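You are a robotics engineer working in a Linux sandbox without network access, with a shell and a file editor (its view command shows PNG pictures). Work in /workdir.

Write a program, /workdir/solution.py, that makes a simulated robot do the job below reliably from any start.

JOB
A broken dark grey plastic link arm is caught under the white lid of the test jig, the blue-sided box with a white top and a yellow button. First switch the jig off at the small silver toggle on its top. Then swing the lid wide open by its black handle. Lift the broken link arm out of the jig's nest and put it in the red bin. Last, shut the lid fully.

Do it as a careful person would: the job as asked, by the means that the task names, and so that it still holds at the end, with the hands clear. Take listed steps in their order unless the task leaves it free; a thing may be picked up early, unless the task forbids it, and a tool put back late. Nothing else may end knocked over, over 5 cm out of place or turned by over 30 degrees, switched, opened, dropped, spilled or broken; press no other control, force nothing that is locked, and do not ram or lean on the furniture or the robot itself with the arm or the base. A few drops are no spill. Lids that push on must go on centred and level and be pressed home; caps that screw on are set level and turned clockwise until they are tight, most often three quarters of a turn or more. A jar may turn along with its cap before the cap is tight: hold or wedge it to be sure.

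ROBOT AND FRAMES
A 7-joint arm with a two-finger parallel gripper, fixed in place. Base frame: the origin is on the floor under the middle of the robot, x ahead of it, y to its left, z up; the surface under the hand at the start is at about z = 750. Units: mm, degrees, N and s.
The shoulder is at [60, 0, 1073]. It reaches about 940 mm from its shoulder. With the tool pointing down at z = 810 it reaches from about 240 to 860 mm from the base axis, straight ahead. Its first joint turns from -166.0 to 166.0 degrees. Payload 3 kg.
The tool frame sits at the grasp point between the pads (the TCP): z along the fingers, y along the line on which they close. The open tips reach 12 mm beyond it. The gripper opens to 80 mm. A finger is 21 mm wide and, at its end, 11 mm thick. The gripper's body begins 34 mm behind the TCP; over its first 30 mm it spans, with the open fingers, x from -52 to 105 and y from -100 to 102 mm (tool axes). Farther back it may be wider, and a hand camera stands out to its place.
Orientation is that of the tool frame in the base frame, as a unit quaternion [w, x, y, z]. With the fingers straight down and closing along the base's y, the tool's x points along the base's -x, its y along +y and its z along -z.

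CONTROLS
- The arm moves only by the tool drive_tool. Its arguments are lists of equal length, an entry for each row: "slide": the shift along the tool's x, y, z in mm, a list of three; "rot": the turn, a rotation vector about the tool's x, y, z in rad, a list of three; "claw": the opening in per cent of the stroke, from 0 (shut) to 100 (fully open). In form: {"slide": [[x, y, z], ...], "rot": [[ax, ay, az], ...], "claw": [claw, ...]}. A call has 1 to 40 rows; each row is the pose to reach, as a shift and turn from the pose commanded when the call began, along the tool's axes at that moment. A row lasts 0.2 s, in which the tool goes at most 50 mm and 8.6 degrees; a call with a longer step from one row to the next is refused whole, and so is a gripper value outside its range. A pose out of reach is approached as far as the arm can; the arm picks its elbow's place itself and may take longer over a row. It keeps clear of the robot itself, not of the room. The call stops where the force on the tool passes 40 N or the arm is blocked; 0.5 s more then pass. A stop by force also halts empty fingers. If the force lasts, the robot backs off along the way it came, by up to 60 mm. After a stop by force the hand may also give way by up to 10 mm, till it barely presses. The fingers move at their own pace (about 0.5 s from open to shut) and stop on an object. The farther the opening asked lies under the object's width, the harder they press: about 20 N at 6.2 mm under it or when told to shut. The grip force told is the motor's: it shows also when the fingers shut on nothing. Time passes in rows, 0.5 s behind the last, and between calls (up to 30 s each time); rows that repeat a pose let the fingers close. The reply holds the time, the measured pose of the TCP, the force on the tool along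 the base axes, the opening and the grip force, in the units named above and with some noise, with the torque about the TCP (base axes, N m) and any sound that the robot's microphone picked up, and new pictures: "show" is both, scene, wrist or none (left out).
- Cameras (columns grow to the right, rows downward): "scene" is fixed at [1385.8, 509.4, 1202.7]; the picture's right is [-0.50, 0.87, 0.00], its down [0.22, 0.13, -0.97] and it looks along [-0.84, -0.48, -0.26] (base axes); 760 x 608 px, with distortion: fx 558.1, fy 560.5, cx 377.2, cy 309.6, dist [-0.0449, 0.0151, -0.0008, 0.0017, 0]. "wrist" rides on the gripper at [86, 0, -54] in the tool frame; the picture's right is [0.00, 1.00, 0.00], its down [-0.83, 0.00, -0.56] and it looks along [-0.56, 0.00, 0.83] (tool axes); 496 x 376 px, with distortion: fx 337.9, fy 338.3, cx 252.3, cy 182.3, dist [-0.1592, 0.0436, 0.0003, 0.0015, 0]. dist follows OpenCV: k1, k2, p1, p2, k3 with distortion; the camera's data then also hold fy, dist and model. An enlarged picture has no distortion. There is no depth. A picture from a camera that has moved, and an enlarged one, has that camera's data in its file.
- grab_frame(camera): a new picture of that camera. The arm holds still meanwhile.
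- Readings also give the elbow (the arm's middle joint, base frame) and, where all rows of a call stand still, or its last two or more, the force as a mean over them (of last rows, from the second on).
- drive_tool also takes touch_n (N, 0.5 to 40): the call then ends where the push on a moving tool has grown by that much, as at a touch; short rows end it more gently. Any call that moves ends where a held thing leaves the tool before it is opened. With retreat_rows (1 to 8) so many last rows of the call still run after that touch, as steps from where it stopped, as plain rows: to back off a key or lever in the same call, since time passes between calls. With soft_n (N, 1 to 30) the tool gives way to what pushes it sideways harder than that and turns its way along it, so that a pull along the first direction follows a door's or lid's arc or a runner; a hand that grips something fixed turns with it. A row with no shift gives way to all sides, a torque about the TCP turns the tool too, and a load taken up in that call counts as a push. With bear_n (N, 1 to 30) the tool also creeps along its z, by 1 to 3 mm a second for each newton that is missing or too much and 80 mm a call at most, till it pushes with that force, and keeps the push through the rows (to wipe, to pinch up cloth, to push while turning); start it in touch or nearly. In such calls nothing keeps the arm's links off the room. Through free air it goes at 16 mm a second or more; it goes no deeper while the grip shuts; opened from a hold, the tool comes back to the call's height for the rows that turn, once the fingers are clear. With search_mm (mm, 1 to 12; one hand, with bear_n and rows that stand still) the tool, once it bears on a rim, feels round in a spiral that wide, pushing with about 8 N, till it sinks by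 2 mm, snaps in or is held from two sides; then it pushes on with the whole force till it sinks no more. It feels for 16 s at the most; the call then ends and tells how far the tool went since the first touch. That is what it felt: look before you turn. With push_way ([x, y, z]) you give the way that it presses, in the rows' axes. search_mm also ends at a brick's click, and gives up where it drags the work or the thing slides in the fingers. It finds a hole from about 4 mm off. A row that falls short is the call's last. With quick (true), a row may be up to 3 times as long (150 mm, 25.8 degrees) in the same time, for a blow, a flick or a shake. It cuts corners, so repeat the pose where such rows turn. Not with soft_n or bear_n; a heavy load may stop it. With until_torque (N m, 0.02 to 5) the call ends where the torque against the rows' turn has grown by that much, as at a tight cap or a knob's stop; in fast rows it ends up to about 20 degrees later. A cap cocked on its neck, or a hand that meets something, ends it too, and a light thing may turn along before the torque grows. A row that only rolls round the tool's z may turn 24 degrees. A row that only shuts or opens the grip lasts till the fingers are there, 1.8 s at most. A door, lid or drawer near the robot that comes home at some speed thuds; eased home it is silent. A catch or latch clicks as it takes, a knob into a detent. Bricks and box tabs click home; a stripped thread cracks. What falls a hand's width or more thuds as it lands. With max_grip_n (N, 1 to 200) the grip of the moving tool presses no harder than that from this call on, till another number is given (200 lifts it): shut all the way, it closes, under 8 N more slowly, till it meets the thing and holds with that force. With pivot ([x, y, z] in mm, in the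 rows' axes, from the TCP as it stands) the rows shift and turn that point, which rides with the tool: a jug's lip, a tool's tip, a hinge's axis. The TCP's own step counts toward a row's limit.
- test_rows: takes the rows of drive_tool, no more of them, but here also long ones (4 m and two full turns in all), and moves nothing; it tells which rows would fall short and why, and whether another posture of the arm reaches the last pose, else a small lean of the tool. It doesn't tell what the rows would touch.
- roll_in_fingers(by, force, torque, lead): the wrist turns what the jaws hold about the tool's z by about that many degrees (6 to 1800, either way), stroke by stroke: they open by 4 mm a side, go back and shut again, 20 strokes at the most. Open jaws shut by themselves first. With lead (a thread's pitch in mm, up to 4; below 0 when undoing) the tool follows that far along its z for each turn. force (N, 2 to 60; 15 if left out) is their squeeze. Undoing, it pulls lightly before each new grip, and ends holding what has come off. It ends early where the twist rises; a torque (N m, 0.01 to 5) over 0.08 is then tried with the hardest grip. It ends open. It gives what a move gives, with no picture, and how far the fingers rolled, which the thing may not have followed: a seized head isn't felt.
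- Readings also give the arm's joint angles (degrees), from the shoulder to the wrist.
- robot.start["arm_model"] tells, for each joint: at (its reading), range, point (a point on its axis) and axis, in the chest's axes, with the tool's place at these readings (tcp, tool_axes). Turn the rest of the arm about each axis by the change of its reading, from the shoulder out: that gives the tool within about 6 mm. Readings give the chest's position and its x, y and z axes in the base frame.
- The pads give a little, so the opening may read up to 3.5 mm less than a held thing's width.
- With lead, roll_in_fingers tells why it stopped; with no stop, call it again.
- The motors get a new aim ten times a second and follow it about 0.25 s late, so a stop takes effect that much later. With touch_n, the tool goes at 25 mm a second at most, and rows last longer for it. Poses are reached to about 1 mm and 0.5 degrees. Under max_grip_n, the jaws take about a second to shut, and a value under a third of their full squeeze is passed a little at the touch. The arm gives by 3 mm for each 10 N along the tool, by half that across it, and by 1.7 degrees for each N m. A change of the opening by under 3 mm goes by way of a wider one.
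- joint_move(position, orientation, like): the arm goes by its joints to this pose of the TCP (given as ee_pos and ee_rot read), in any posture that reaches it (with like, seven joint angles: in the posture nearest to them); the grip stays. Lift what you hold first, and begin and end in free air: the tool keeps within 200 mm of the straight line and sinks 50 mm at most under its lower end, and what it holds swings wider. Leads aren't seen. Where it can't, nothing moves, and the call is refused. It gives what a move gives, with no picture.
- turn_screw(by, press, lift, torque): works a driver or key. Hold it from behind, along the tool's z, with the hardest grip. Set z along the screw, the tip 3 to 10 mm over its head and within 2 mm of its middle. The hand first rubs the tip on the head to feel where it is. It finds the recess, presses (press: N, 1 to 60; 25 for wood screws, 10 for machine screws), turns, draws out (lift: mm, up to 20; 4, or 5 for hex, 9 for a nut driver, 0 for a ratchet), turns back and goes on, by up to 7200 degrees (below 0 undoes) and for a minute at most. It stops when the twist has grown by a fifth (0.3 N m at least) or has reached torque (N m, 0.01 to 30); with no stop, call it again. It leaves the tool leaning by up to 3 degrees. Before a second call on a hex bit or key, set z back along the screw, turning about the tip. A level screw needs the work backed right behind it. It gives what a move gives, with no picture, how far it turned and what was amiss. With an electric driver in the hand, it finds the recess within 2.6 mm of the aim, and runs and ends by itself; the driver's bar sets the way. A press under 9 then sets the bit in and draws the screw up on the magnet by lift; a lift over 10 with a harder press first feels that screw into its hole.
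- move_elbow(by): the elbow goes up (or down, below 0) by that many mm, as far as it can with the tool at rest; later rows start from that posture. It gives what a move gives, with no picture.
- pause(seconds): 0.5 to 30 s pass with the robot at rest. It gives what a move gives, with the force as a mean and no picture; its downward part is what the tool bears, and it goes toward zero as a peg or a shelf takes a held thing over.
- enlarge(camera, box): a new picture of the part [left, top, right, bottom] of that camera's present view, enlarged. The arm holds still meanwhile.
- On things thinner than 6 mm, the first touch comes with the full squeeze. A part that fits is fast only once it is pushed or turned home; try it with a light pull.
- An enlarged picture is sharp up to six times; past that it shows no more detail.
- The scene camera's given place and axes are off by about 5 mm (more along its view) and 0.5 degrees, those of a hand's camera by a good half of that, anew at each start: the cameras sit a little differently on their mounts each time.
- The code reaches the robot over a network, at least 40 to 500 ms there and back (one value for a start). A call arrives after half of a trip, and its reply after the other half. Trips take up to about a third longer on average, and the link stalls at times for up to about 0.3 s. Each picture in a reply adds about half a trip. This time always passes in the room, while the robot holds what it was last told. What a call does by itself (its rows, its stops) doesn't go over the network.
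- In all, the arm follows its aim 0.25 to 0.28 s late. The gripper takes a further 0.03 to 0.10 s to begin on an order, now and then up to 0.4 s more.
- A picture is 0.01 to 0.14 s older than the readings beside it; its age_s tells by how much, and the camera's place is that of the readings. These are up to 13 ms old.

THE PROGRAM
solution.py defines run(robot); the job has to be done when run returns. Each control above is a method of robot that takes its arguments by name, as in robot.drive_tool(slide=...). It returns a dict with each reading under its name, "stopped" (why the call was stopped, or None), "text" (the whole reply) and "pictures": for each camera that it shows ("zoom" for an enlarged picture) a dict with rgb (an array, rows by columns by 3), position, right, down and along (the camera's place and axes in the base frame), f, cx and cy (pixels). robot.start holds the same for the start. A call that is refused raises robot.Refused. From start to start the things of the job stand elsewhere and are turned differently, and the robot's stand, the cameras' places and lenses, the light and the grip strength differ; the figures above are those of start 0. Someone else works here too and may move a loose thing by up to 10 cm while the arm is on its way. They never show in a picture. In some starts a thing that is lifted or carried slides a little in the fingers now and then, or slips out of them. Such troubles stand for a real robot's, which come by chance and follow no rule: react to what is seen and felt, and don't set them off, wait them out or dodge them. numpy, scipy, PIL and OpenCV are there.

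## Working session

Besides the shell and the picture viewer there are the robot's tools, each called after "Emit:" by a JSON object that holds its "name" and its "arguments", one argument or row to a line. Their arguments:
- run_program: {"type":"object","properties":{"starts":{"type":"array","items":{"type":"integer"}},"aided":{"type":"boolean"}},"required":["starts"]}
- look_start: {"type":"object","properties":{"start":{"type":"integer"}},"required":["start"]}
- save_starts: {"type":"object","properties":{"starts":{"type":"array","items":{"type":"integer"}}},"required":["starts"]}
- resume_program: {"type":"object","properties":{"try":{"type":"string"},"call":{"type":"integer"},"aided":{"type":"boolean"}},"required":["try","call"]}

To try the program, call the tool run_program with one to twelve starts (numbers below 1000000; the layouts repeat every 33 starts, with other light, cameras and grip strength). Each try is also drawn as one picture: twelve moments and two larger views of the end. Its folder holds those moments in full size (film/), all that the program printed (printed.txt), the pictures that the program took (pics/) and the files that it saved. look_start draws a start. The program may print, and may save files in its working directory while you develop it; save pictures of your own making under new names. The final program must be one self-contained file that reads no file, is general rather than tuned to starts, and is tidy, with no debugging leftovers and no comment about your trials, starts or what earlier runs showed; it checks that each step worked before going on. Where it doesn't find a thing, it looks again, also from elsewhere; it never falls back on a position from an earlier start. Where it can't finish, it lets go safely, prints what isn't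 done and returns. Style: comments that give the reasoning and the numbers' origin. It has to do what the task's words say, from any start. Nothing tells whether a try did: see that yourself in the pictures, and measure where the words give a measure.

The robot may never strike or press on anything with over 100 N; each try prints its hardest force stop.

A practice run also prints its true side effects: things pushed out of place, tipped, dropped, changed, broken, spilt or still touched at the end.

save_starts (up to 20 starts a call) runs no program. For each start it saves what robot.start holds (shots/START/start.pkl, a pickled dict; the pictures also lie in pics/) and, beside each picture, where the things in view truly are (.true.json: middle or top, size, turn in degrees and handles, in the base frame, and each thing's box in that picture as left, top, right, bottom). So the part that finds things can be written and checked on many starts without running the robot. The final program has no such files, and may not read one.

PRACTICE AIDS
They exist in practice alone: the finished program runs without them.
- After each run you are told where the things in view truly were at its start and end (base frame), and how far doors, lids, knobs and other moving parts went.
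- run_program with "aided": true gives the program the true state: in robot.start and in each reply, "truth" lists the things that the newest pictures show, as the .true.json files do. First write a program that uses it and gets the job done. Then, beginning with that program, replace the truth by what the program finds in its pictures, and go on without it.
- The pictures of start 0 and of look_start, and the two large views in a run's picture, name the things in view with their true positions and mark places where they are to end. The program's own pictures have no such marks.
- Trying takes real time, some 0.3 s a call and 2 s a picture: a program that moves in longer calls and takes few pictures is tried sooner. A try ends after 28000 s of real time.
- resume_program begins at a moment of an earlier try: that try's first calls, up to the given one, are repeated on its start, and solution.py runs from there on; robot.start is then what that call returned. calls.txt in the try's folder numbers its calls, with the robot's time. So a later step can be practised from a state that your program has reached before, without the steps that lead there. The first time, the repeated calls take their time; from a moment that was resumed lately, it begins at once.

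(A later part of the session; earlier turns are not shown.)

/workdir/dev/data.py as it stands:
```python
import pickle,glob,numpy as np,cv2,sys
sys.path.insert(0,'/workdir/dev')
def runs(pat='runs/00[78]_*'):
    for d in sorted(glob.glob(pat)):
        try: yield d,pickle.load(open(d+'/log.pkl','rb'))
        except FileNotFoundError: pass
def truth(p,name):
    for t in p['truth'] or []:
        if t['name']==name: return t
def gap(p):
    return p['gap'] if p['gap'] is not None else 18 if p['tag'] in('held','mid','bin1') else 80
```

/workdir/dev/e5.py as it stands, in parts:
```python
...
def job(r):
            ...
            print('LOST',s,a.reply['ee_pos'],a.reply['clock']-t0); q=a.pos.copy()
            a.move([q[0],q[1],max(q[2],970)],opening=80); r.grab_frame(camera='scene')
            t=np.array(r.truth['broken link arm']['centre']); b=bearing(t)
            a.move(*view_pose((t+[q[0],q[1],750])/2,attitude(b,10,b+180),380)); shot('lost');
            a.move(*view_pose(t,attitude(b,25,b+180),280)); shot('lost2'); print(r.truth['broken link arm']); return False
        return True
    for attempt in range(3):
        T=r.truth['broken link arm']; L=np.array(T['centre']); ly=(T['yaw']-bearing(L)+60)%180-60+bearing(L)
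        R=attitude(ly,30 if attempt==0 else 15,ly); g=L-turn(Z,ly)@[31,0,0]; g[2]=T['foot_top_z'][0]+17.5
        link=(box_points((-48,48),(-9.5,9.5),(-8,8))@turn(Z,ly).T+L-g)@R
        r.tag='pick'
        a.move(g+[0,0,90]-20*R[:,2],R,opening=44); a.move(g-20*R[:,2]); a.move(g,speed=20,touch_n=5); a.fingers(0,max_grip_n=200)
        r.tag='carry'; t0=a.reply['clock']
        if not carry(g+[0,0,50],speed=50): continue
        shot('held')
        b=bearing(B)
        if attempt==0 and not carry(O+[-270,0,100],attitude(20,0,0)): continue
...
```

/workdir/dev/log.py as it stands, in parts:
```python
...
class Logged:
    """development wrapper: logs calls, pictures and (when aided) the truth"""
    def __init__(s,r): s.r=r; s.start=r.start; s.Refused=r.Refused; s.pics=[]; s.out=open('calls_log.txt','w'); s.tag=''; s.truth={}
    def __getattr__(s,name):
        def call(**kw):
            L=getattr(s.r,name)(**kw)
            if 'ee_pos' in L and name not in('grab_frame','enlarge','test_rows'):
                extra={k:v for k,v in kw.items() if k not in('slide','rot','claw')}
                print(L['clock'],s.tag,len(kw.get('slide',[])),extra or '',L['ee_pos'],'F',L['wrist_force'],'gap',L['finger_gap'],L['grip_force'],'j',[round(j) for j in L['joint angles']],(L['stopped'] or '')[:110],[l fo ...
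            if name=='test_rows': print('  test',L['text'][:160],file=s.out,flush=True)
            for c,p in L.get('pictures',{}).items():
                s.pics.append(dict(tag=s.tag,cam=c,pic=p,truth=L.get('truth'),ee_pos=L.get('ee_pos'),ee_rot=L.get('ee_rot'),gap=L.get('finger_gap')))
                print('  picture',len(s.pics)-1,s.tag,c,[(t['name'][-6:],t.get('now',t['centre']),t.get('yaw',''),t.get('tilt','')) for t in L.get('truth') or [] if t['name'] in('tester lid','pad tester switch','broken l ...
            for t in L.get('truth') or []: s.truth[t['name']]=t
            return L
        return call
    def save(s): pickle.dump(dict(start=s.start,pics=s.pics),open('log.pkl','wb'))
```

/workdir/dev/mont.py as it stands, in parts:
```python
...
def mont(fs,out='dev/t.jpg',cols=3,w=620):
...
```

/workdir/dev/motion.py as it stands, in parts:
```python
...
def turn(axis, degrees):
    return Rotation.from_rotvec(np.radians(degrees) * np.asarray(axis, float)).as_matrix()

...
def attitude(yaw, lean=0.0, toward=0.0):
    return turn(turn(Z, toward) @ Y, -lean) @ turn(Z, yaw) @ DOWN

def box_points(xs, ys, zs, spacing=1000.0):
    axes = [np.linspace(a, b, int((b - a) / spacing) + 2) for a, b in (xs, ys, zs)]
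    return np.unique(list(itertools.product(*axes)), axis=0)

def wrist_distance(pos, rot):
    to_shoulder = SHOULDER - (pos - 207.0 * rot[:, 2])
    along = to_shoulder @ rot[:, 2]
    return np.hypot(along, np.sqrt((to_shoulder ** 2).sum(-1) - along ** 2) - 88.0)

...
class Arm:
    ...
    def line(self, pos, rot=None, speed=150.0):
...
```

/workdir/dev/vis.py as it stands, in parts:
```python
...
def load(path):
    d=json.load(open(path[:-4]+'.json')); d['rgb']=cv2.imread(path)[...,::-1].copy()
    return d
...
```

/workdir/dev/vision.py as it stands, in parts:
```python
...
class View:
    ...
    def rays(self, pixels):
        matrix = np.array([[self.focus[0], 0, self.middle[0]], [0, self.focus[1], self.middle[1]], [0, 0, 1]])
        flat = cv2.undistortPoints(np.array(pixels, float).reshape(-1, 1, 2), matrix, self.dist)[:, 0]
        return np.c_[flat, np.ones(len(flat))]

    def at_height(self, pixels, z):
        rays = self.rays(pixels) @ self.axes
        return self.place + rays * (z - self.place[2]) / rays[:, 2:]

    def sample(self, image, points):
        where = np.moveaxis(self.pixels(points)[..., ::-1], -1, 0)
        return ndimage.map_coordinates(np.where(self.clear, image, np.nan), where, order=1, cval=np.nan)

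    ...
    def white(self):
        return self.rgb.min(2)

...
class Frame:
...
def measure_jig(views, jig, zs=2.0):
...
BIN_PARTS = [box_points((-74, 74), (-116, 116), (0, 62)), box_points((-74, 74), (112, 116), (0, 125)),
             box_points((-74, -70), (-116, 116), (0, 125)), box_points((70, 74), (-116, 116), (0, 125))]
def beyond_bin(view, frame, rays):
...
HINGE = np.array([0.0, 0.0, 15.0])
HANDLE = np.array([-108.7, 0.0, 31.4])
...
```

View /workdir/dev/t.jpg

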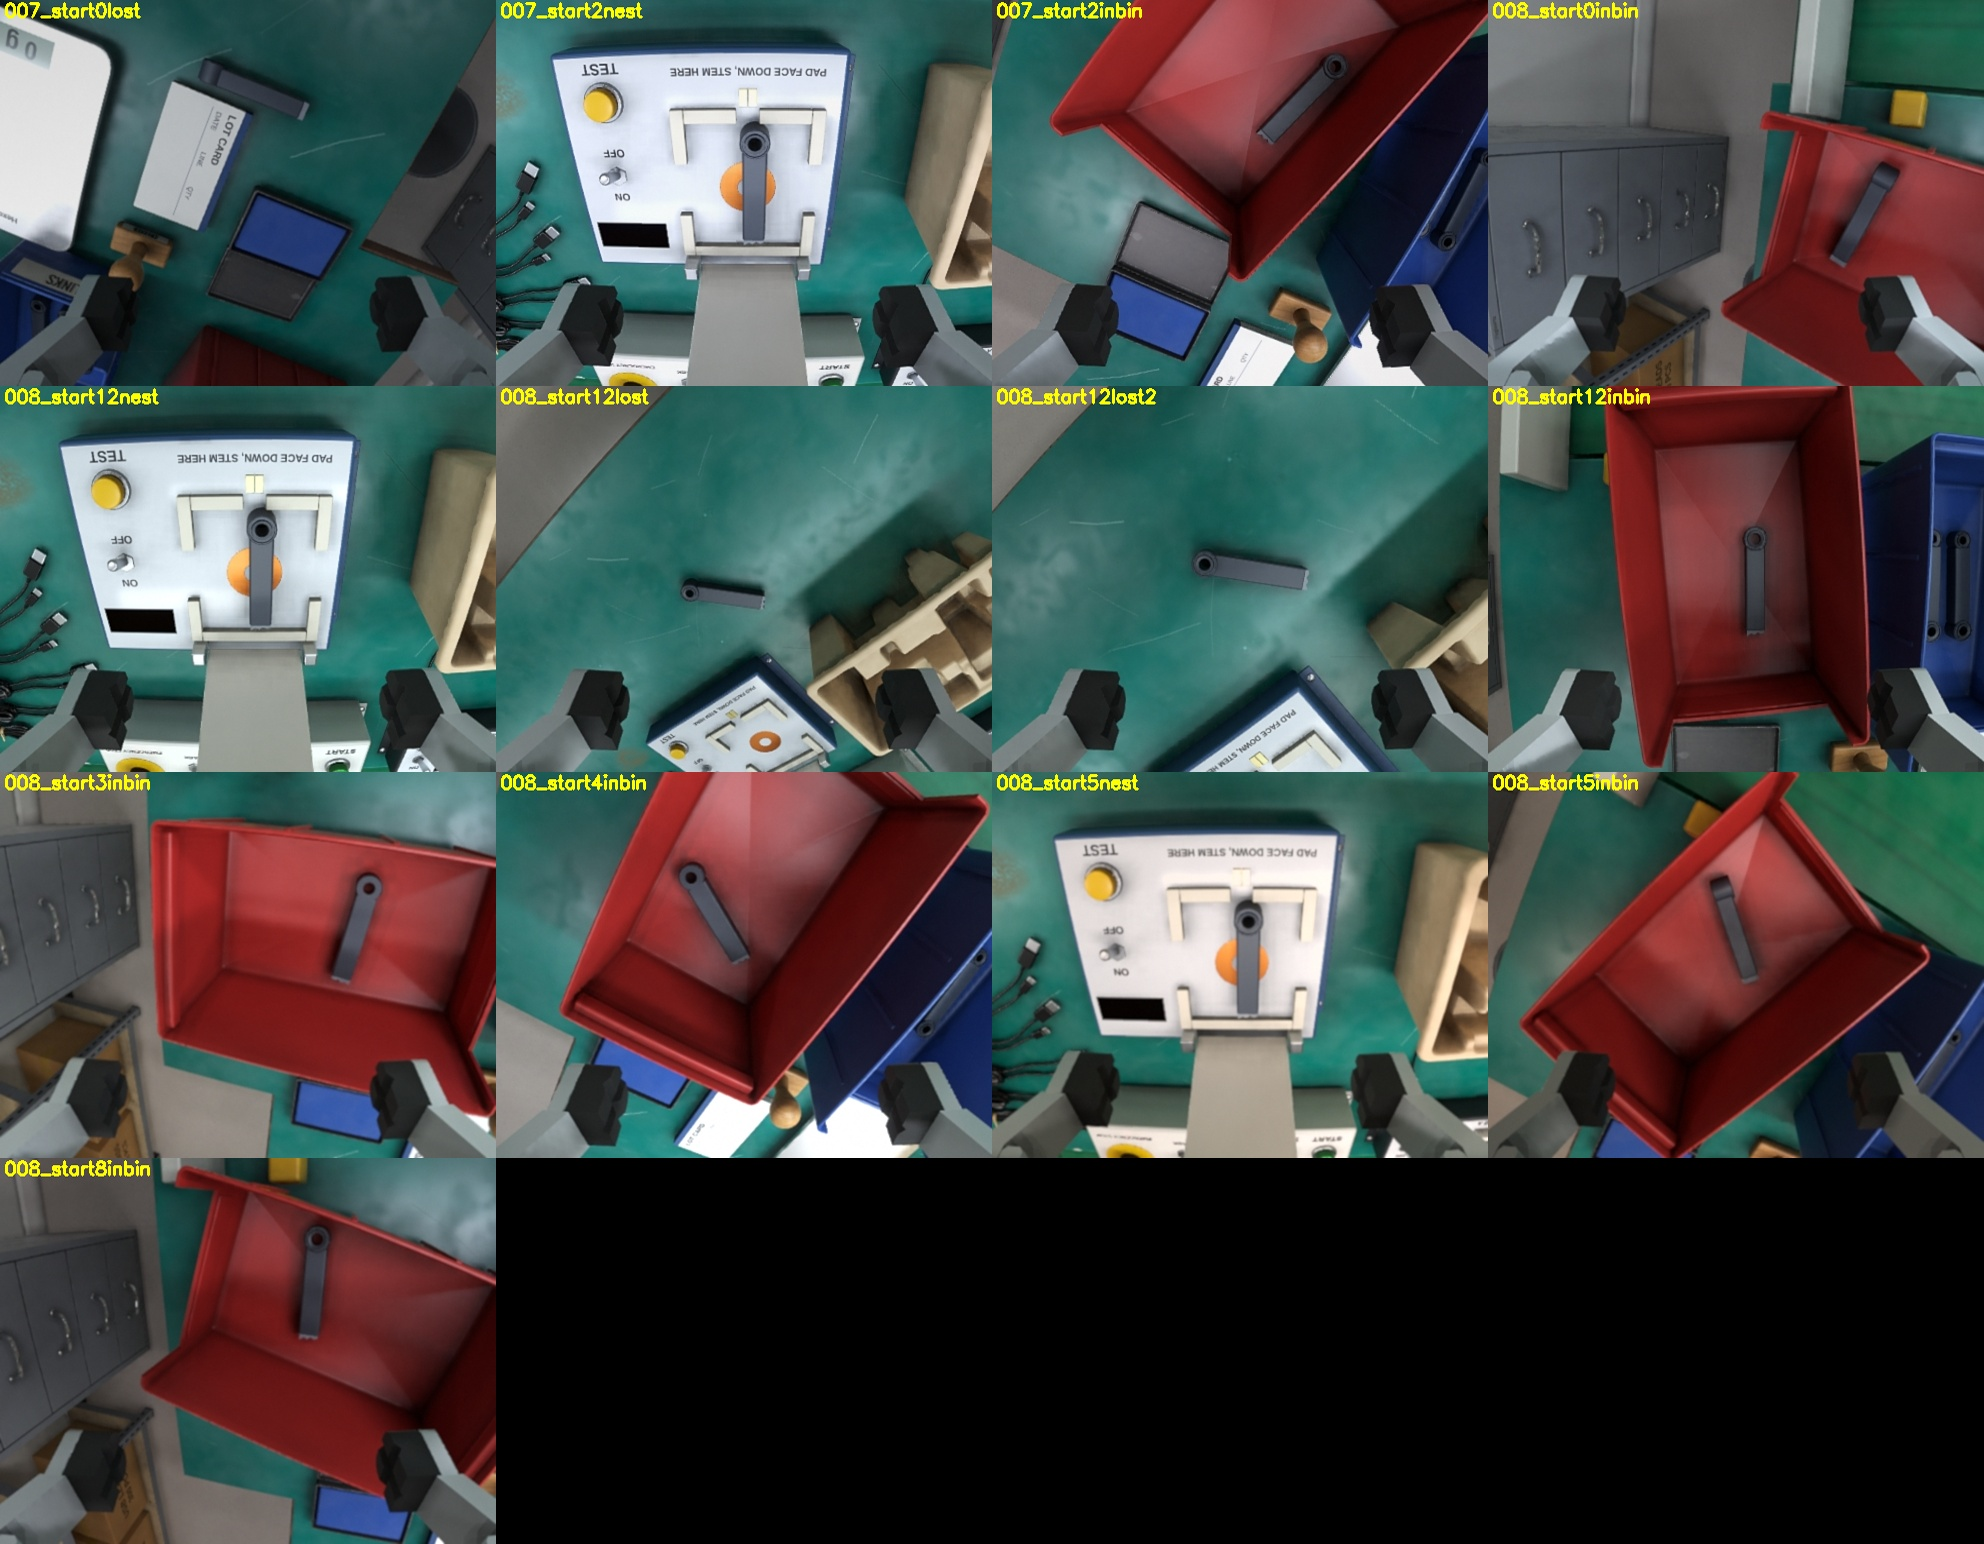

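```bash
cd /workdir; python3 - <<'E'
import sys; sys.path.insert(0,'dev')
from data import *; from vision import *
out=[]
for d,L in runs('runs/008_start[0,1]*'):
    xs=np.arange(1000,100,-1.5); ys=np.arange(600,-850,-1.5)
    G=np.stack(np.broadcast_arrays(xs[:,None],ys[None],750.),-1)
    acc=np.zeros(G.shape); best=np.zeros(G.shape[:2])
    pics=[p for p in L['pics'] if p['cam']=='wrist' and p['tag'].startswith(('survey','lost','mid'))]+[dict(pic=L['start']['pictures']['wrist'],gap=80,tag='')]
    for p in pics:
        v=View(p['pic'],gap(p)); s=np.dstack([v.sample(v.rgb[...,k],G) for k in (2,1,0)])
        r=G-v.place; w=np.isfinite(s[...,0])*(-r[...,2]/np.linalg.norm(r,axis=2))*(r@v.axes[2]>0)
        m=w>best; acc[m]=s[m]; best[m]=w[m]
    im=acc.astype(np.uint8)
    for x in range(200,1000,100): cv2.line(im,(0,int((1000-x)/1.5)),(2000,int((1000-x)/1.5)),(0,255,255)); cv2.putText(im,str(x),(0,int((1000-x)/1.5)),0,.5,(0,255,255))
    for y in range(-800,600,100): cv2.line(im,(int((600-y)/1.5),0),(int((600-y)/1.5),2000),(0,255,255)); cv2.putText(im,str(y),(int((600-y)/1.5),12),0,.5,(0,255,255))
    out.append(im)
cv2.imwrite('dev/t.jpg',np.vstack(out))
import glob,json,collections
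S=collections.defaultdict(list)
for f in sorted(glob.glob('shots/*/pics/*scene.true.json')):
    T=json.load(open(f)); T=T if isinstance(T,list) else T.get('things',T)
    for t in T: S[t['name']].append(t)
for n,ts in S.items():
    c=np.array([t['centre'] for t in ts])
    if c[:,0].min()<720 and c[:,2].max()>745: print(n,len(ts),c.min(0),c.max(0),ts[0].get('size'),ts[0].get('foot_top_z'),sorted(set(t.get('yaw') for t in ts if t.get('yaw') is not None))[::8])
E
```

```text
pad tester switch 33 [ 593. -628.  799.] [ 644. -478.  799.] None None []
tester lid 33 [ 610. -525.  814.] [ 660. -375.  814.] None None []
broken link arm 33 [ 593. -520.  793.] [ 643. -370.  793.] [96.0, 19.0, 16.0] [785.0, 801.0] [0.0]
test button 4 [ 530. -578.  794.] [ 530. -478.  794.] None None []
empty pulp tray 21 [ 565. -280.  801.] [ 615. -130.  801.] [235.0, 147.0, 103.0] [750.0, 853.0] [-88.0]
check scale tare button 16 [499. -80. 769.] [549.  70. 769.] None None []
check scale 9 [585. -25. 759.] [585. 125. 759.] [170.0, 220.0, 18.0] [750.0, 768.0] [-90.0]
lot card block 5 [545. 198. 756.] [545. 298. 756.] [127.0, 76.0, 11.0] [750.0, 761.0] [0.0]
rubber stamp 5 [650. 180. 789.] [650. 280. 789.] [62.0, 32.0, 78.0] [750.0, 828.0] [-90.0]
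short usb lead 2 [ 704. -261.  752.] [ 704. -111.  752.] None None []
```

View /workdir/dev/t.jpg

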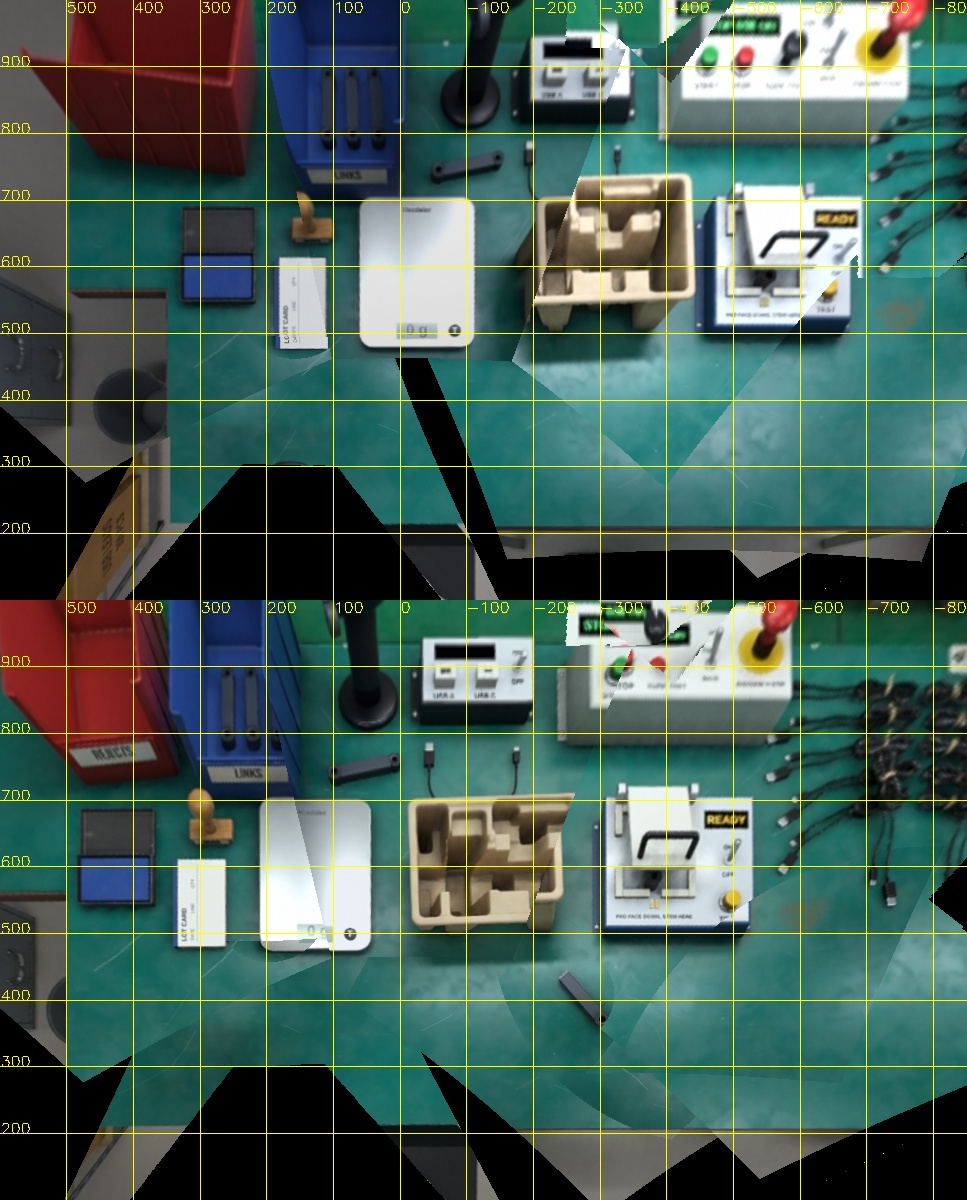

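```bash
cd /workdir; cat >> dev/vision.py <<'E'

def lid_angle(view, jig):
    angles = np.arange(-6.0, 112.0, 0.25)
    swings = np.array([turn(Y, angle) for angle in angles])
    along = np.outer(np.arange(-22, 23, 4), Y)
    def on_lid(point):
        return jig(HINGE + (swings @ point)[:, None] + along)
    def shade(image, points):
        return np.log(view.sample(image, points) + 20).mean(1)
    bar = on_lid(HANDLE)
    aside = np.cross(bar - view.place, jig.axes[:, 1])
    aside /= np.linalg.norm(aside, axis=2, keepdims=True)
    across = [shade(view.white, bar + offset * aside) for offset in (-5.5, -3, -1.5, 0, 1.5, 3, 5.5)]
    score = np.minimum(across[0], across[-1]) - np.mean(across[1:-1], 0)
    edge = shade(view.white, on_lid([-114, 0, 4.3])) - shade(view.white, on_lid([-114, 0, 5.7]))
    wide = shade(view.white, on_lid([-114, 0, 1])) - shade(view.white, on_lid([-114, 0, 10]))
    score = np.nan_to_num(score + (angles > 40) * (edge + 0.5 * wide))
    k = score.argmax()
    return angles[k], score[k], score[np.abs(angles - angles[k]) > 6].max()

def link_likeness(view, white):
    rgb = (view.rgb + 4) / (white / white[1])
    tint = np.log(rgb[..., [0, 2]] / rgb[..., 1:2]) - [-0.04, 0.08]
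    grey = np.exp(-0.5 * ((tint / [0.15, 0.12]) ** 2).sum(2)) * np.clip(rgb[..., 1] / 20 - 1, 0, 1)
    return [grey * np.clip((1.15 - rgb[..., 1] / limit) / 0.3, 0, 1) for limit in (95, 160)]

def link_scores(view, likeness, grid, step):
    best = 0.0
    for image in likeness:
        seen = np.nan_to_num(view.sample(image, grid))
        def mean(length, width, along=0.0, across=0.0):
            size = [2 * int(v / step / 2) + 1 for v in (length, width)]
            return np.roll(ndimage.uniform_filter(seen, size), (round(along / step), round(across / step)), (0, 1))
        flanks = np.maximum(mean(94, 6, 0, 13), mean(94, 6, 0, -13))
        best = np.maximum(best, mean(94, 15) - flanks - 0.15 * (mean(6, 15, 52) + mean(6, 15, -52)))
    return best

def spot_link(view, white, centre, radius, earlier=()):
    likeness = {v: link_likeness(v, white) for v in (view, *earlier)}
    link = Frame(centre, 0.0)
    for reach, step, turns in ((radius, 2.5, range(-90, 90, 6)), (6, 1.0, range(-5, 6))):
        span = np.arange(-reach - 56, reach + 56.1, step)
        cells = np.stack(np.meshgrid(span, span, 0.0, indexing="ij"), -1)[:, :, 0]
        near = np.linalg.norm(cells, axis=2) <= reach
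        found = []
        for yaw in link.yaw + np.array(turns):
            grid = Frame(link.origin, yaw)(cells)
            score = link_scores(view, likeness[view], grid, step) * near
            for old in earlier if step > 1 else ():
                score *= ndimage.maximum_filter(link_scores(old, likeness[old], grid, step), 7) < 0.25
            found.append((score.max(), Frame(grid.reshape(-1, 3)[score.argmax()], yaw)))
        best, link = max(found, key=lambda f: f[0])
    return link, best
E
cat > dev/t_link.py <<'E'
import sys,time; sys.path.insert(0,'dev')
from data import *; from vision import *
np.set_printoptions(precision=2,suppress=True,linewidth=200)
for d,L in runs('runs/00[78]*'):
    P={p['tag']:p for p in L['pics'] if p['cam']=='wrist'}
    H=[truth(p,'tester lid') for p in L['pics'] if truth(p,'tester lid')][0]['pivot']; O=np.array(H)-[0,0,15]
    V=lambda t,m=np.zeros(6):View(P[t]['pic'],gap(P[t]),m)
    r=measure_jig([V(t) for t in ('jig0','jig1','jig2') if t in P],Frame(O+[2,2,0],1),1.); m=r[1]; jig=r[0]
    v=V('jig2',m); pts=jig(box_points((-120,-50),(-130,-65),(0,0),8)); white=np.array([np.nanmedian(v.sample(v.rgb[...,k],pts)) for k in range(3)])
    print(d,white)
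    print('   lid',[(t,truth(P[t],'tester lid')['now'],np.round(lid_angle(V(t,m),r[0]),2).tolist()) for t in P if t.startswith(('jig0','open','shut'))])
    old=[V(t,m) for t in P if t.startswith(('survey','bin0'))]
    for t in P:
        if t.startswith(('open','nest','lost','inbin','survey','bin0')):
            v=V(t,m); z=jig.origin[2]+11 if t in('open','open2','nest') else 761
            c=jig([-77,0,11]) if z>780 else v.at_height([[248,170]],z)[0]
            t0=time.time(); f,s=spot_link(v,white,c,70 if z>780 else 300,old if t.startswith(('lost','inbin')) else ())
            T=truth(P[t],'broken link arm'); e=(f.origin-T['centre']) if T else None
            print('   ',t,round(s,2),*( (e.round(1),round((f.yaw-T['yaw']+90)%180-90)) if T and np.linalg.norm(e)<25 else ('OTHER',f.origin.round(),f.yaw)),round(time.time()-t0,1),'s')
E
python3 dev/t_link.py
```

```text
runs/007_start0 [171.09 181.1  193.01]
   lid [('jig0', 11.8, [11.75, 1.29, 0.65]), ('open', 99.8, [100.25, 1.11, 0.83])]
    survey35 0.22 OTHER [531.  68. 761.] 2.0 2.7 s
    survey0 0.76 OTHER [745. -95. 761.] -78.0 2.4 s
    survey-40 0.43 OTHER [ 642. -598.  761.] -88.0 2.4 s
    open 0.87 [-1.5  0.6  3.3] -1 0.5 s
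    nest 0.72 [-1.   0.6  3.3] 0 0.5 s
    lost 0.77 [2.4 3.6 2. ] 1 7.8 s
runs/007_start2 [182.55 189.69 202.01]
   lid [('jig0', 11.8, [11.5, 1.36, 0.86]), ('open', 96.2, [96.25, 1.52, 0.98]), ('open2', 96.2, [96.25, 1.58, 0.98]), ('shut', -0.0, [1.0, 1.11, 0.62])]
    survey35 0.23 OTHER [593. 326. 761.] 83.0 2.7 s
    survey0 0.69 OTHER [797. -60. 761.] -78.0 2.5 s
    survey-40 0.39 OTHER [ 707. -543.  761.] 89.0 2.6 s
    open 0.69 [-3.3 -1.7  3.7] -1 0.5 s
    nest 0.77 [-1.3 -1.7  3.7] 0 0.5 s
    bin0 0.71 OTHER [877. 118. 761.] 3.0 2.7 s
    inbin 0.78 [-1.  -3.6 -1. ] 0 10.0 s
    open2 0.24 OTHER [ 714. -473.  797.] -85.0 0.5 s
runs/008_start0 [177.89 188.04 200.07]
   lid [('jig0', 11.8, [11.25, 1.29, 0.62]), ('open', 100.4, [100.75, 1.23, 0.9]), ('open2', 100.4, [101.0, 1.06, 0.87]), ('shut', -0.0, [41.75, 1.56, 1.27])]
    survey25 0.64 OTHER [830.  71. 761.] 3.0 3.1 s
    bin0 0.72 OTHER [842.  70. 761.] 2.0 2.4 s
    survey0 0.76 OTHER [ 747. -107.  761.] -78.0 2.3 s
    survey-40 0.43 OTHER [ 631. -509.  761.] 4.0 2.8 s
    open 0.88 [-3.5  0.9  3.6] -1 0.8 s
    nest 0.79 [-2.5  0.8  3.6] 0 1.0 s
    inbin 0.84 [-4.   4.6 -2. ] -1 9.7 s
    open2 0.26 OTHER [ 665. -522.  797.] -85.0 0.6 s
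runs/008_start12 [205.23 218.28 225.94]
   lid [('jig0', 11.8, [11.5, 1.3, 1.01]), ('open', 101.6, [101.75, 1.42, 0.68]), ('open2', 101.6, [102.0, 1.53, 0.7]), ('shut', -0.0, [41.25, 1.65, 1.26])]
    survey25 0.73 OTHER [746.  57. 761.] -78.0 2.5 s
    bin0 0.82 OTHER [828. 221. 761.] 3.0 2.4 s
    survey0 0.75 OTHER [745.  56. 761.] -79.0 2.5 s
    survey-40 0.33 OTHER [ 641. -411.  761.] -91.0 2.5 s
    open 0.83 [-2.5  1.4  3.7] -1 0.5 s
    nest 0.76 [-1.1  1.4  3.7] 0 0.5 s
    lost 0.84 [1.3 1.  3. ] 0 8.8 s
    lost2 0.84 [-0.3  1.7  3. ] 0 10.4 s
    inbin 0.81 [-0.3 -0.2 -1. ] 0 11.1 s
    open2 0.22 OTHER [ 666. -371.  797.] -88.0 0.5 s
runs/008_start3 [204.13 212.05 222.19]
   lid [('jig0', 11.8, [11.5, 1.22, 1.02]), ('open', 102.1, [102.25, 1.3, 0.53]), ('open2', 102.1, [102.25, 1.26, 0.64]), ('shut', 9.7, [41.25, 1.48, 1.2])]
    survey25 0.68 OTHER [829. 117. 761.] 2.0 2.3 s
    bin0 0.81 OTHER [828. 116. 761.] 1.0 2.3 s
    survey0 0.75 OTHER [744. -48. 761.] -79.0 2.0 s
    survey-40 0.4 OTHER [ 547. -398.  761.] 0.0 1.8 s
    open 0.84 [-1.4 -0.5  4. ] -1 0.5 s
    nest 0.69 [ 2.1 -0.5  4. ] -1 0.5 s
    inbin 0.82 [-3.3 -0.3 -1. ] 0 9.3 s
    open2 0.15 OTHER [ 663. -474.  797.] -83.0 0.5 s
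runs/008_start4 [223.73 236.7  248.08]
   lid [('jig0', 11.8, [45.0, 1.23, 1.22]), ('open', 102.4, [103.0, 1.24, 0.67]), ('open2', 102.4, [103.0, 1.27, 0.65]), ('shut', -0.0, [41.0, 1.66, 1.31])]
    survey25 0.69 OTHER [744.   7. 761.] -78.0 2.0 s
    bin0 0.7 OTHER [828. 205. 761.] 1.0 2.0 s
    survey0 0.73 OTHER [747.  -6. 761.] -78.0 1.9 s
    survey-40 0.39 OTHER [ 640. -476.  761.] -88.0 1.9 s
    open 0.7 [-1.9 -0.4  4. ] 0 0.5 s
    nest 0.78 [-1.9 -0.4  4. ] 0 0.5 s
    inbin 0.84 [-3.1 -2.  -1. ] 0 10.1 s
    open2 0.25 OTHER [ 664. -422.  797.] -85.0 0.6 s
runs/008_start5 [216.86 210.86 209.67]
   lid [('jig0', 11.8, [11.25, 1.16, 0.85]), ('open', 102.5, [103.0, 0.95, 0.57]), ('open2', 102.5, [102.75, 0.85, 0.58]), ('shut', -0.0, [41.75, 1.61, 1.04])]
    survey25 0.57 OTHER [829. 121. 761.] 2.0 2.3 s
    bin0 0.65 OTHER [826. 155. 761.] 1.0 2.5 s
    survey0 0.76 OTHER [744. -48. 761.] -78.0 2.6 s
    survey-40 0.29 OTHER [ 639. -538.  761.] -90.0 2.8 s
    open 0.71 [-3.2 -0.4  3.5] -1 0.6 s
    nest 0.79 [-2.2 -1.5  3.5] 0 0.9 s
    inbin 0.8 [-5.4 -3.8 -2. ] 0 10.7 s
    open2 0.18 OTHER [ 557. -414.  797.] -8.0 0.6 s
runs/008_start8 [211.53 216.95 228.13]
   lid [('jig0', 11.8, [11.25, 1.23, 0.85]), ('open', 99.5, [99.5, 1.12, 0.79]), ('open2', 99.5, [99.75, 1.11, 0.63]), ('shut', -0.0, [41.75, 1.55, 1.2])]
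    survey25 0.67 OTHER [831.  69. 761.] 2.0 2.6 s
    bin0 0.71 OTHER [828.  33. 761.] 5.0 2.5 s
    survey0 0.74 OTHER [746. -97. 761.] -79.0 2.5 s
    survey-40 0.31 OTHER [ 654. -507.  761.] 1.0 2.4 s
    open 0.74 [-3.4 -1.   3.7] -1 0.6 s
    nest 0.82 [-0.9 -1.   3.7] 0 0.6 s
    inbin 0.81 [-1.2  0.2 -1. ] 0 9.6 s
    open2 0.15 OTHER [ 667. -526.  797.] -90.0 0.5 s
```

```bash
cd /workdir; cat >> dev/vision.py <<'E'

def lid_angle(view, jig):
    angles = np.arange(-6.0, 112.0, 0.25)
    swings = np.array([turn(Y, angle) for angle in angles])
    along = np.outer(np.arange(-22, 23, 4), Y)
    def on_lid(point):
        return jig(HINGE + (swings @ point)[:, None] + along)
    def shade(points):
        return np.log(view.sample(view.rgb.mean(2), points) + 20).mean(1)
    bar = on_lid(HANDLE)
    aside = np.cross(bar - view.place, jig.axes[:, 1])
    aside /= np.linalg.norm(aside, axis=2, keepdims=True)
    across = [shade(bar + offset * aside) for offset in (-5.5, -3, -1.5, 0, 1.5, 3, 5.5)]
    middle = np.mean(across[1:-1], 0)
    stripe = np.minimum(across[0], across[-1]) - middle
    edge = shade(on_lid([-114, 0, 4.3])) - shade(on_lid([-114, 0, 5.7]))
    face = shade(on_lid([-114, 0, 0]))
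    gap = shade(on_lid([-114, 0, 10]))
    score = np.nan_to_num(np.where(angles < 60, stripe, np.minimum(face - middle, face-gap+.3) * 0.3 + np.minimum(edge, face - middle) + np.minimum(stripe, 0)))
    k = score.argmax()
    o=np.where(np.abs(angles - angles[k]) > 6,score,-9).argmax()
    return angles[k], score[k], stripe[k],edge[k],(face-middle)[k],angles[o],score[o]
E
cat > dev/t_lid2.py <<'E'
import sys,time; sys.path.insert(0,'dev')
from data import *; from vision import *
np.set_printoptions(precision=2,suppress=True,linewidth=200)
for d,L in runs('runs/00[78]*'):
    P={p['tag']:p for p in L['pics'] if p['cam']=='wrist'}
    H=[truth(p,'tester lid') for p in L['pics'] if truth(p,'tester lid')][0]['pivot']; O=np.array(H)-[0,0,15]
    V=lambda t,m=np.zeros(6):View(P[t]['pic'],gap(P[t]),m)
    r=measure_jig([V(t) for t in ('jig0','jig1','jig2') if t in P],Frame(O+[2,2,0],1),1.); m=r[1]; jig=r[0]
    print(d)
    for t in P:
        if t in('jig0','jig2','open','shut'): print('  ',t,truth(P[t],'tester lid')['now'],np.array(lid_angle(V(t,m),r[0])))
E
python3 dev/t_lid2.py
```

```text
runs/007_start0
   jig0 11.8 [11.75  1.24  1.24  0.13  1.22 -1.25  0.25]
   jig2 11.8 [11.5   0.96  0.96  0.01  1.1  23.5   0.01]
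   open 99.8 [100.25   0.65  -0.38   0.68   1.22  76.75   0.42]
runs/007_start2
   jig0 11.8 [11.5   1.31  1.31  0.17  1.31 41.75  0.25]
   jig2 11.8 [11.5   0.99  0.99  0.01  1.15 54.5   0.05]
   open 96.2 [96.    0.94  0.3   0.62  1.25 76.    0.32]
   shut -0.0 [ 1.    1.06  1.06  0.07 -0.15 -5.25  0.6 ]
runs/008_start0
   jig0 11.8 [11.25  1.25  1.25  0.15  1.19 42.5   0.26]
   jig2 11.8 [11.5   0.95  0.95  0.01  1.13 22.75  0.02]
   open 100.4 [100.75   0.7   -0.34   0.69   1.22  76.5    0.43]
   shut -0.0 [-0.25  1.23  1.23 -0.03  0.98 36.5   0.27]
runs/008_start12
   jig0 11.8 [11.5   1.26  1.26  0.09  1.21 41.25  0.25]
   jig2 11.8 [11.5   1.03  1.03  0.01  1.12 55.    0.01]
   open 101.6 [101.75   0.9   -0.24   0.78   1.21  76.75   0.29]
   shut -0.0 [ 0.    1.22  1.22 -0.02  1.03 67.25  0.3 ]
runs/008_start3
   jig0 11.8 [11.5   1.18  1.18  0.05  1.18 41.    0.23]
   jig2 11.8 [10.25  0.94  0.94  0.    1.03 23.    0.02]
   open 102.1 [102.25   0.72  -0.35   0.73   1.14  75.5    0.24]
   shut 9.7 [ 9.75  1.17  1.17  0.03  1.11 34.75  0.24]
runs/008_start4
   jig0 11.8 [11.25  1.18  1.18  0.1   1.16 40.75  0.28]
   jig2 11.8 [11.    0.93  0.93  0.01  1.07 53.75  0.05]
   open 102.4 [102.75   0.76  -0.18   0.59   1.2   76.75   0.26]
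   shut -0.0 [-0.25  1.26  1.26 -0.04  1.03 34.75  0.26]
runs/008_start5
   jig0 11.8 [11.25  1.18  1.18  0.21  1.22 -1.25  0.42]
   jig2 11.8 [10.75  0.7   0.7   0.02  1.   24.75  0.02]
   open 102.5 [102.5    0.53  -0.13   0.3    1.18  75.5    0.38]
   shut -0.0 [-0.25  1.07  1.07 -0.08  0.66 36.5   0.27]
runs/008_start8
   jig0 11.8 [11.25  1.21  1.21  0.18  1.17 -1.5   0.28]
   jig2 11.8 [10.75  0.92  0.92  0.01  1.06 23.25  0.02]
   open 99.5 [99.25  0.59 -0.28  0.5   1.22 75.75  0.39]
   shut -0.0 [-0.5   1.18  1.18 -0.03  0.87 59.5   0.26]
```

```bash
cd /workdir; cat > dev/t_bin2.py <<'E'
import sys,time; sys.path.insert(0,'dev')
from data import *; from vision import *; from mont import mont
import vision
np.set_printoptions(precision=1,suppress=True,linewidth=200)
S=[];ims=[]
for d,L in runs('runs/00[78]*'):
    P={p['tag']:p for p in L['pics'] if p['cam']=='wrist'}
    H=[truth(p,'tester lid') for p in L['pics'] if truth(p,'tester lid')][0]['pivot']; O=np.array(H)-[0,0,15]
    V=lambda t,m=np.zeros(6):View(P[t]['pic'],gap(P[t]),m)
    r=measure_jig([V(t) for t in ('jig0','jig1','jig2') if t in P],Frame(O+[2,2,0],1),1.); m=r[1]
    for t in('bin0','inbin','survey25'):
        if t not in P: continue
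        v=V(t,m); T=truth(P[t],'reject bin'); F=Frame([*T['centre'][:2],750],T['yaw'])
        R,G,B=np.moveaxis(v.rgb,2,0)
        mask=(R>1.25*np.maximum(G,B)+3)&(G-B<0.2*(R-B))
        mask=cv2.morphologyEx((mask*v.clear).astype(np.uint8),cv2.MORPH_CLOSE,np.ones((5,5),np.uint8))
        inner=cv2.erode(v.clear,np.ones((9,9),np.uint8),borderValue=0)
        c=max(cv2.findContours(mask,0,1)[0],key=cv2.contourArea)[::3,0]; c=c[inner[c[:,1],c[:,0]]>0]
        S.append((v,F,v.rays(c)))
        if t=='bin0':
            im=(255*(v.rgb[...,::-1]/255)**.6).astype(np.uint8).copy(); im[c[:,1],c[:,0]]=(0,255,255); ims.append(im[40:330,100:420])
mont(ims[:6],cols=3,w=640)
def setp(p):
    xb,yf,yr,h,xt,yft,yrt,H,yfh=p
    def slab(xs): return np.array([[x*k,y,z] for x in xs for k,y,z in((xb,yf,0),(xb,yr,0),(xt,yft,H),(xt,yrt,H))])
    low=np.array([[s*x,y,z] for s in(-1,1) for x,y,z in((xb,yf,0),(xb,yr,0),(xb,yfh,h),(xb,yr,h))])
    rear=np.array([[s*x,y,z] for s in(-1,1) for x,y,z in((xb,yr,0),(xb,yr-4,0),(xt,yrt,H),(xt,yrt-4,H))])
    vision.BIN_PARTS[:]=[low,rear,slab((1,.95)),slab((-1,-.95))]
def res(p):
    setp(p); return np.concatenate([beyond_bin(*s) for s in S])
p0=[74,-116,116,62,74,-116,116,125,-116]
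print(np.median(np.abs(res(p0))))
f=optimize.least_squares(res,p0,loss='soft_l1',diff_step=1e-3); print(f.x,np.median(np.abs(f.fun)))
E
python3 dev/t_bin2.py
python3 - <<'E'
import sys,pickle; sys.path.insert(0,'/workdir/dev')
from motion import *
np.set_printoptions(precision=0,suppress=True)
print([(tuple(int(v) for v in s['ee_pos'])) for s in (pickle.load(open(f'/workdir/shots/{i}/start.pkl','rb')) for i in range(33))])
print({tuple(np.round(s['ee_rot'],1)) for s in (pickle.load(open(f'/workdir/shots/{i}/start.pkl','rb')) for i in range(33))})
for H in([670,-375,800],[670,-425,800],[670,-475,800],[670,-525,800],[720,-475,800]):
    o=[]
    for end,lean in ((103,25),(103,30),(103,35),(101,37),(99,39),(97,40),(95,40),(92,40)):
        R=turn(Y,end-88)@turn(X,-lean)@attitude(90); p=H+turn(Y,end)@[-108.7,5,31.4]-5*R[:,2]
        o.append((round(wrist_distance(p,R)),round(wrist_distance(p-45*R[:,2],R))))
    print(H,o)
E
```

```text
2.709672359662525
[  67.9 -108.2  109.2   66.2   73.4 -120.3  115.1  124.4 -116.3] 1.119963057271867
[(225, -464, 1132), (253, -426, 1094), (401, -165, 1147), (331, -287, 1154), (369, -109, 1188), (397, 104, 1103), (308, -347, 1130), (397, -2, 1124), (498, -168, 1109), (386, -275, 1192), (375, -306, 1101), (212, -385, 1114), (345, -377, 1086), (354, -279, 1179), (371, -312, 1152), (356, -255, 1183), (420, -18, 1104), (474, -35, 1187), (244, -320, 1150), (522, -175, 1173), (401, 85, 1111), (289, -428, 1160), (342, -231, 1148), (499, -51, 1130), (92, -454, 1088), (393, -217, 1096), (423, -237, 1119), (495, 61, 1101), (308, -396, 1186), (403, 75, 1112), (407, 126, 1182), (358, -163, 1161), (324, -446, 1135)]
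{(np.float64(0.0), np.float64(0.0), np.float64(1.0), np.float64(0.0))}
[670, -375, 800] [(680, 686), (672, 676), (664, 666), (653, 652), (641, 639), (631, 628), (623, 618), (610, 603)]
[670, -425, 800] [(700, 704), (691, 693), (682, 682), (671, 668), (659, 655), (650, 644), (642, 634), (629, 620)]
[670, -475, 800] [(722, 724), (712, 712), (703, 701), (692, 687), (680, 674), (671, 663), (663, 654), (652, 640)]
[670, -525, 800] [(746, 748), (736, 735), (727, 723), (715, 709), (704, 696), (695, 685), (688, 677), (676, 664)]
[720, -475, 800] [(766, 769), (757, 758), (748, 747), (737, 733), (725, 720), (716, 709), (708, 700), (696, 686)]
```

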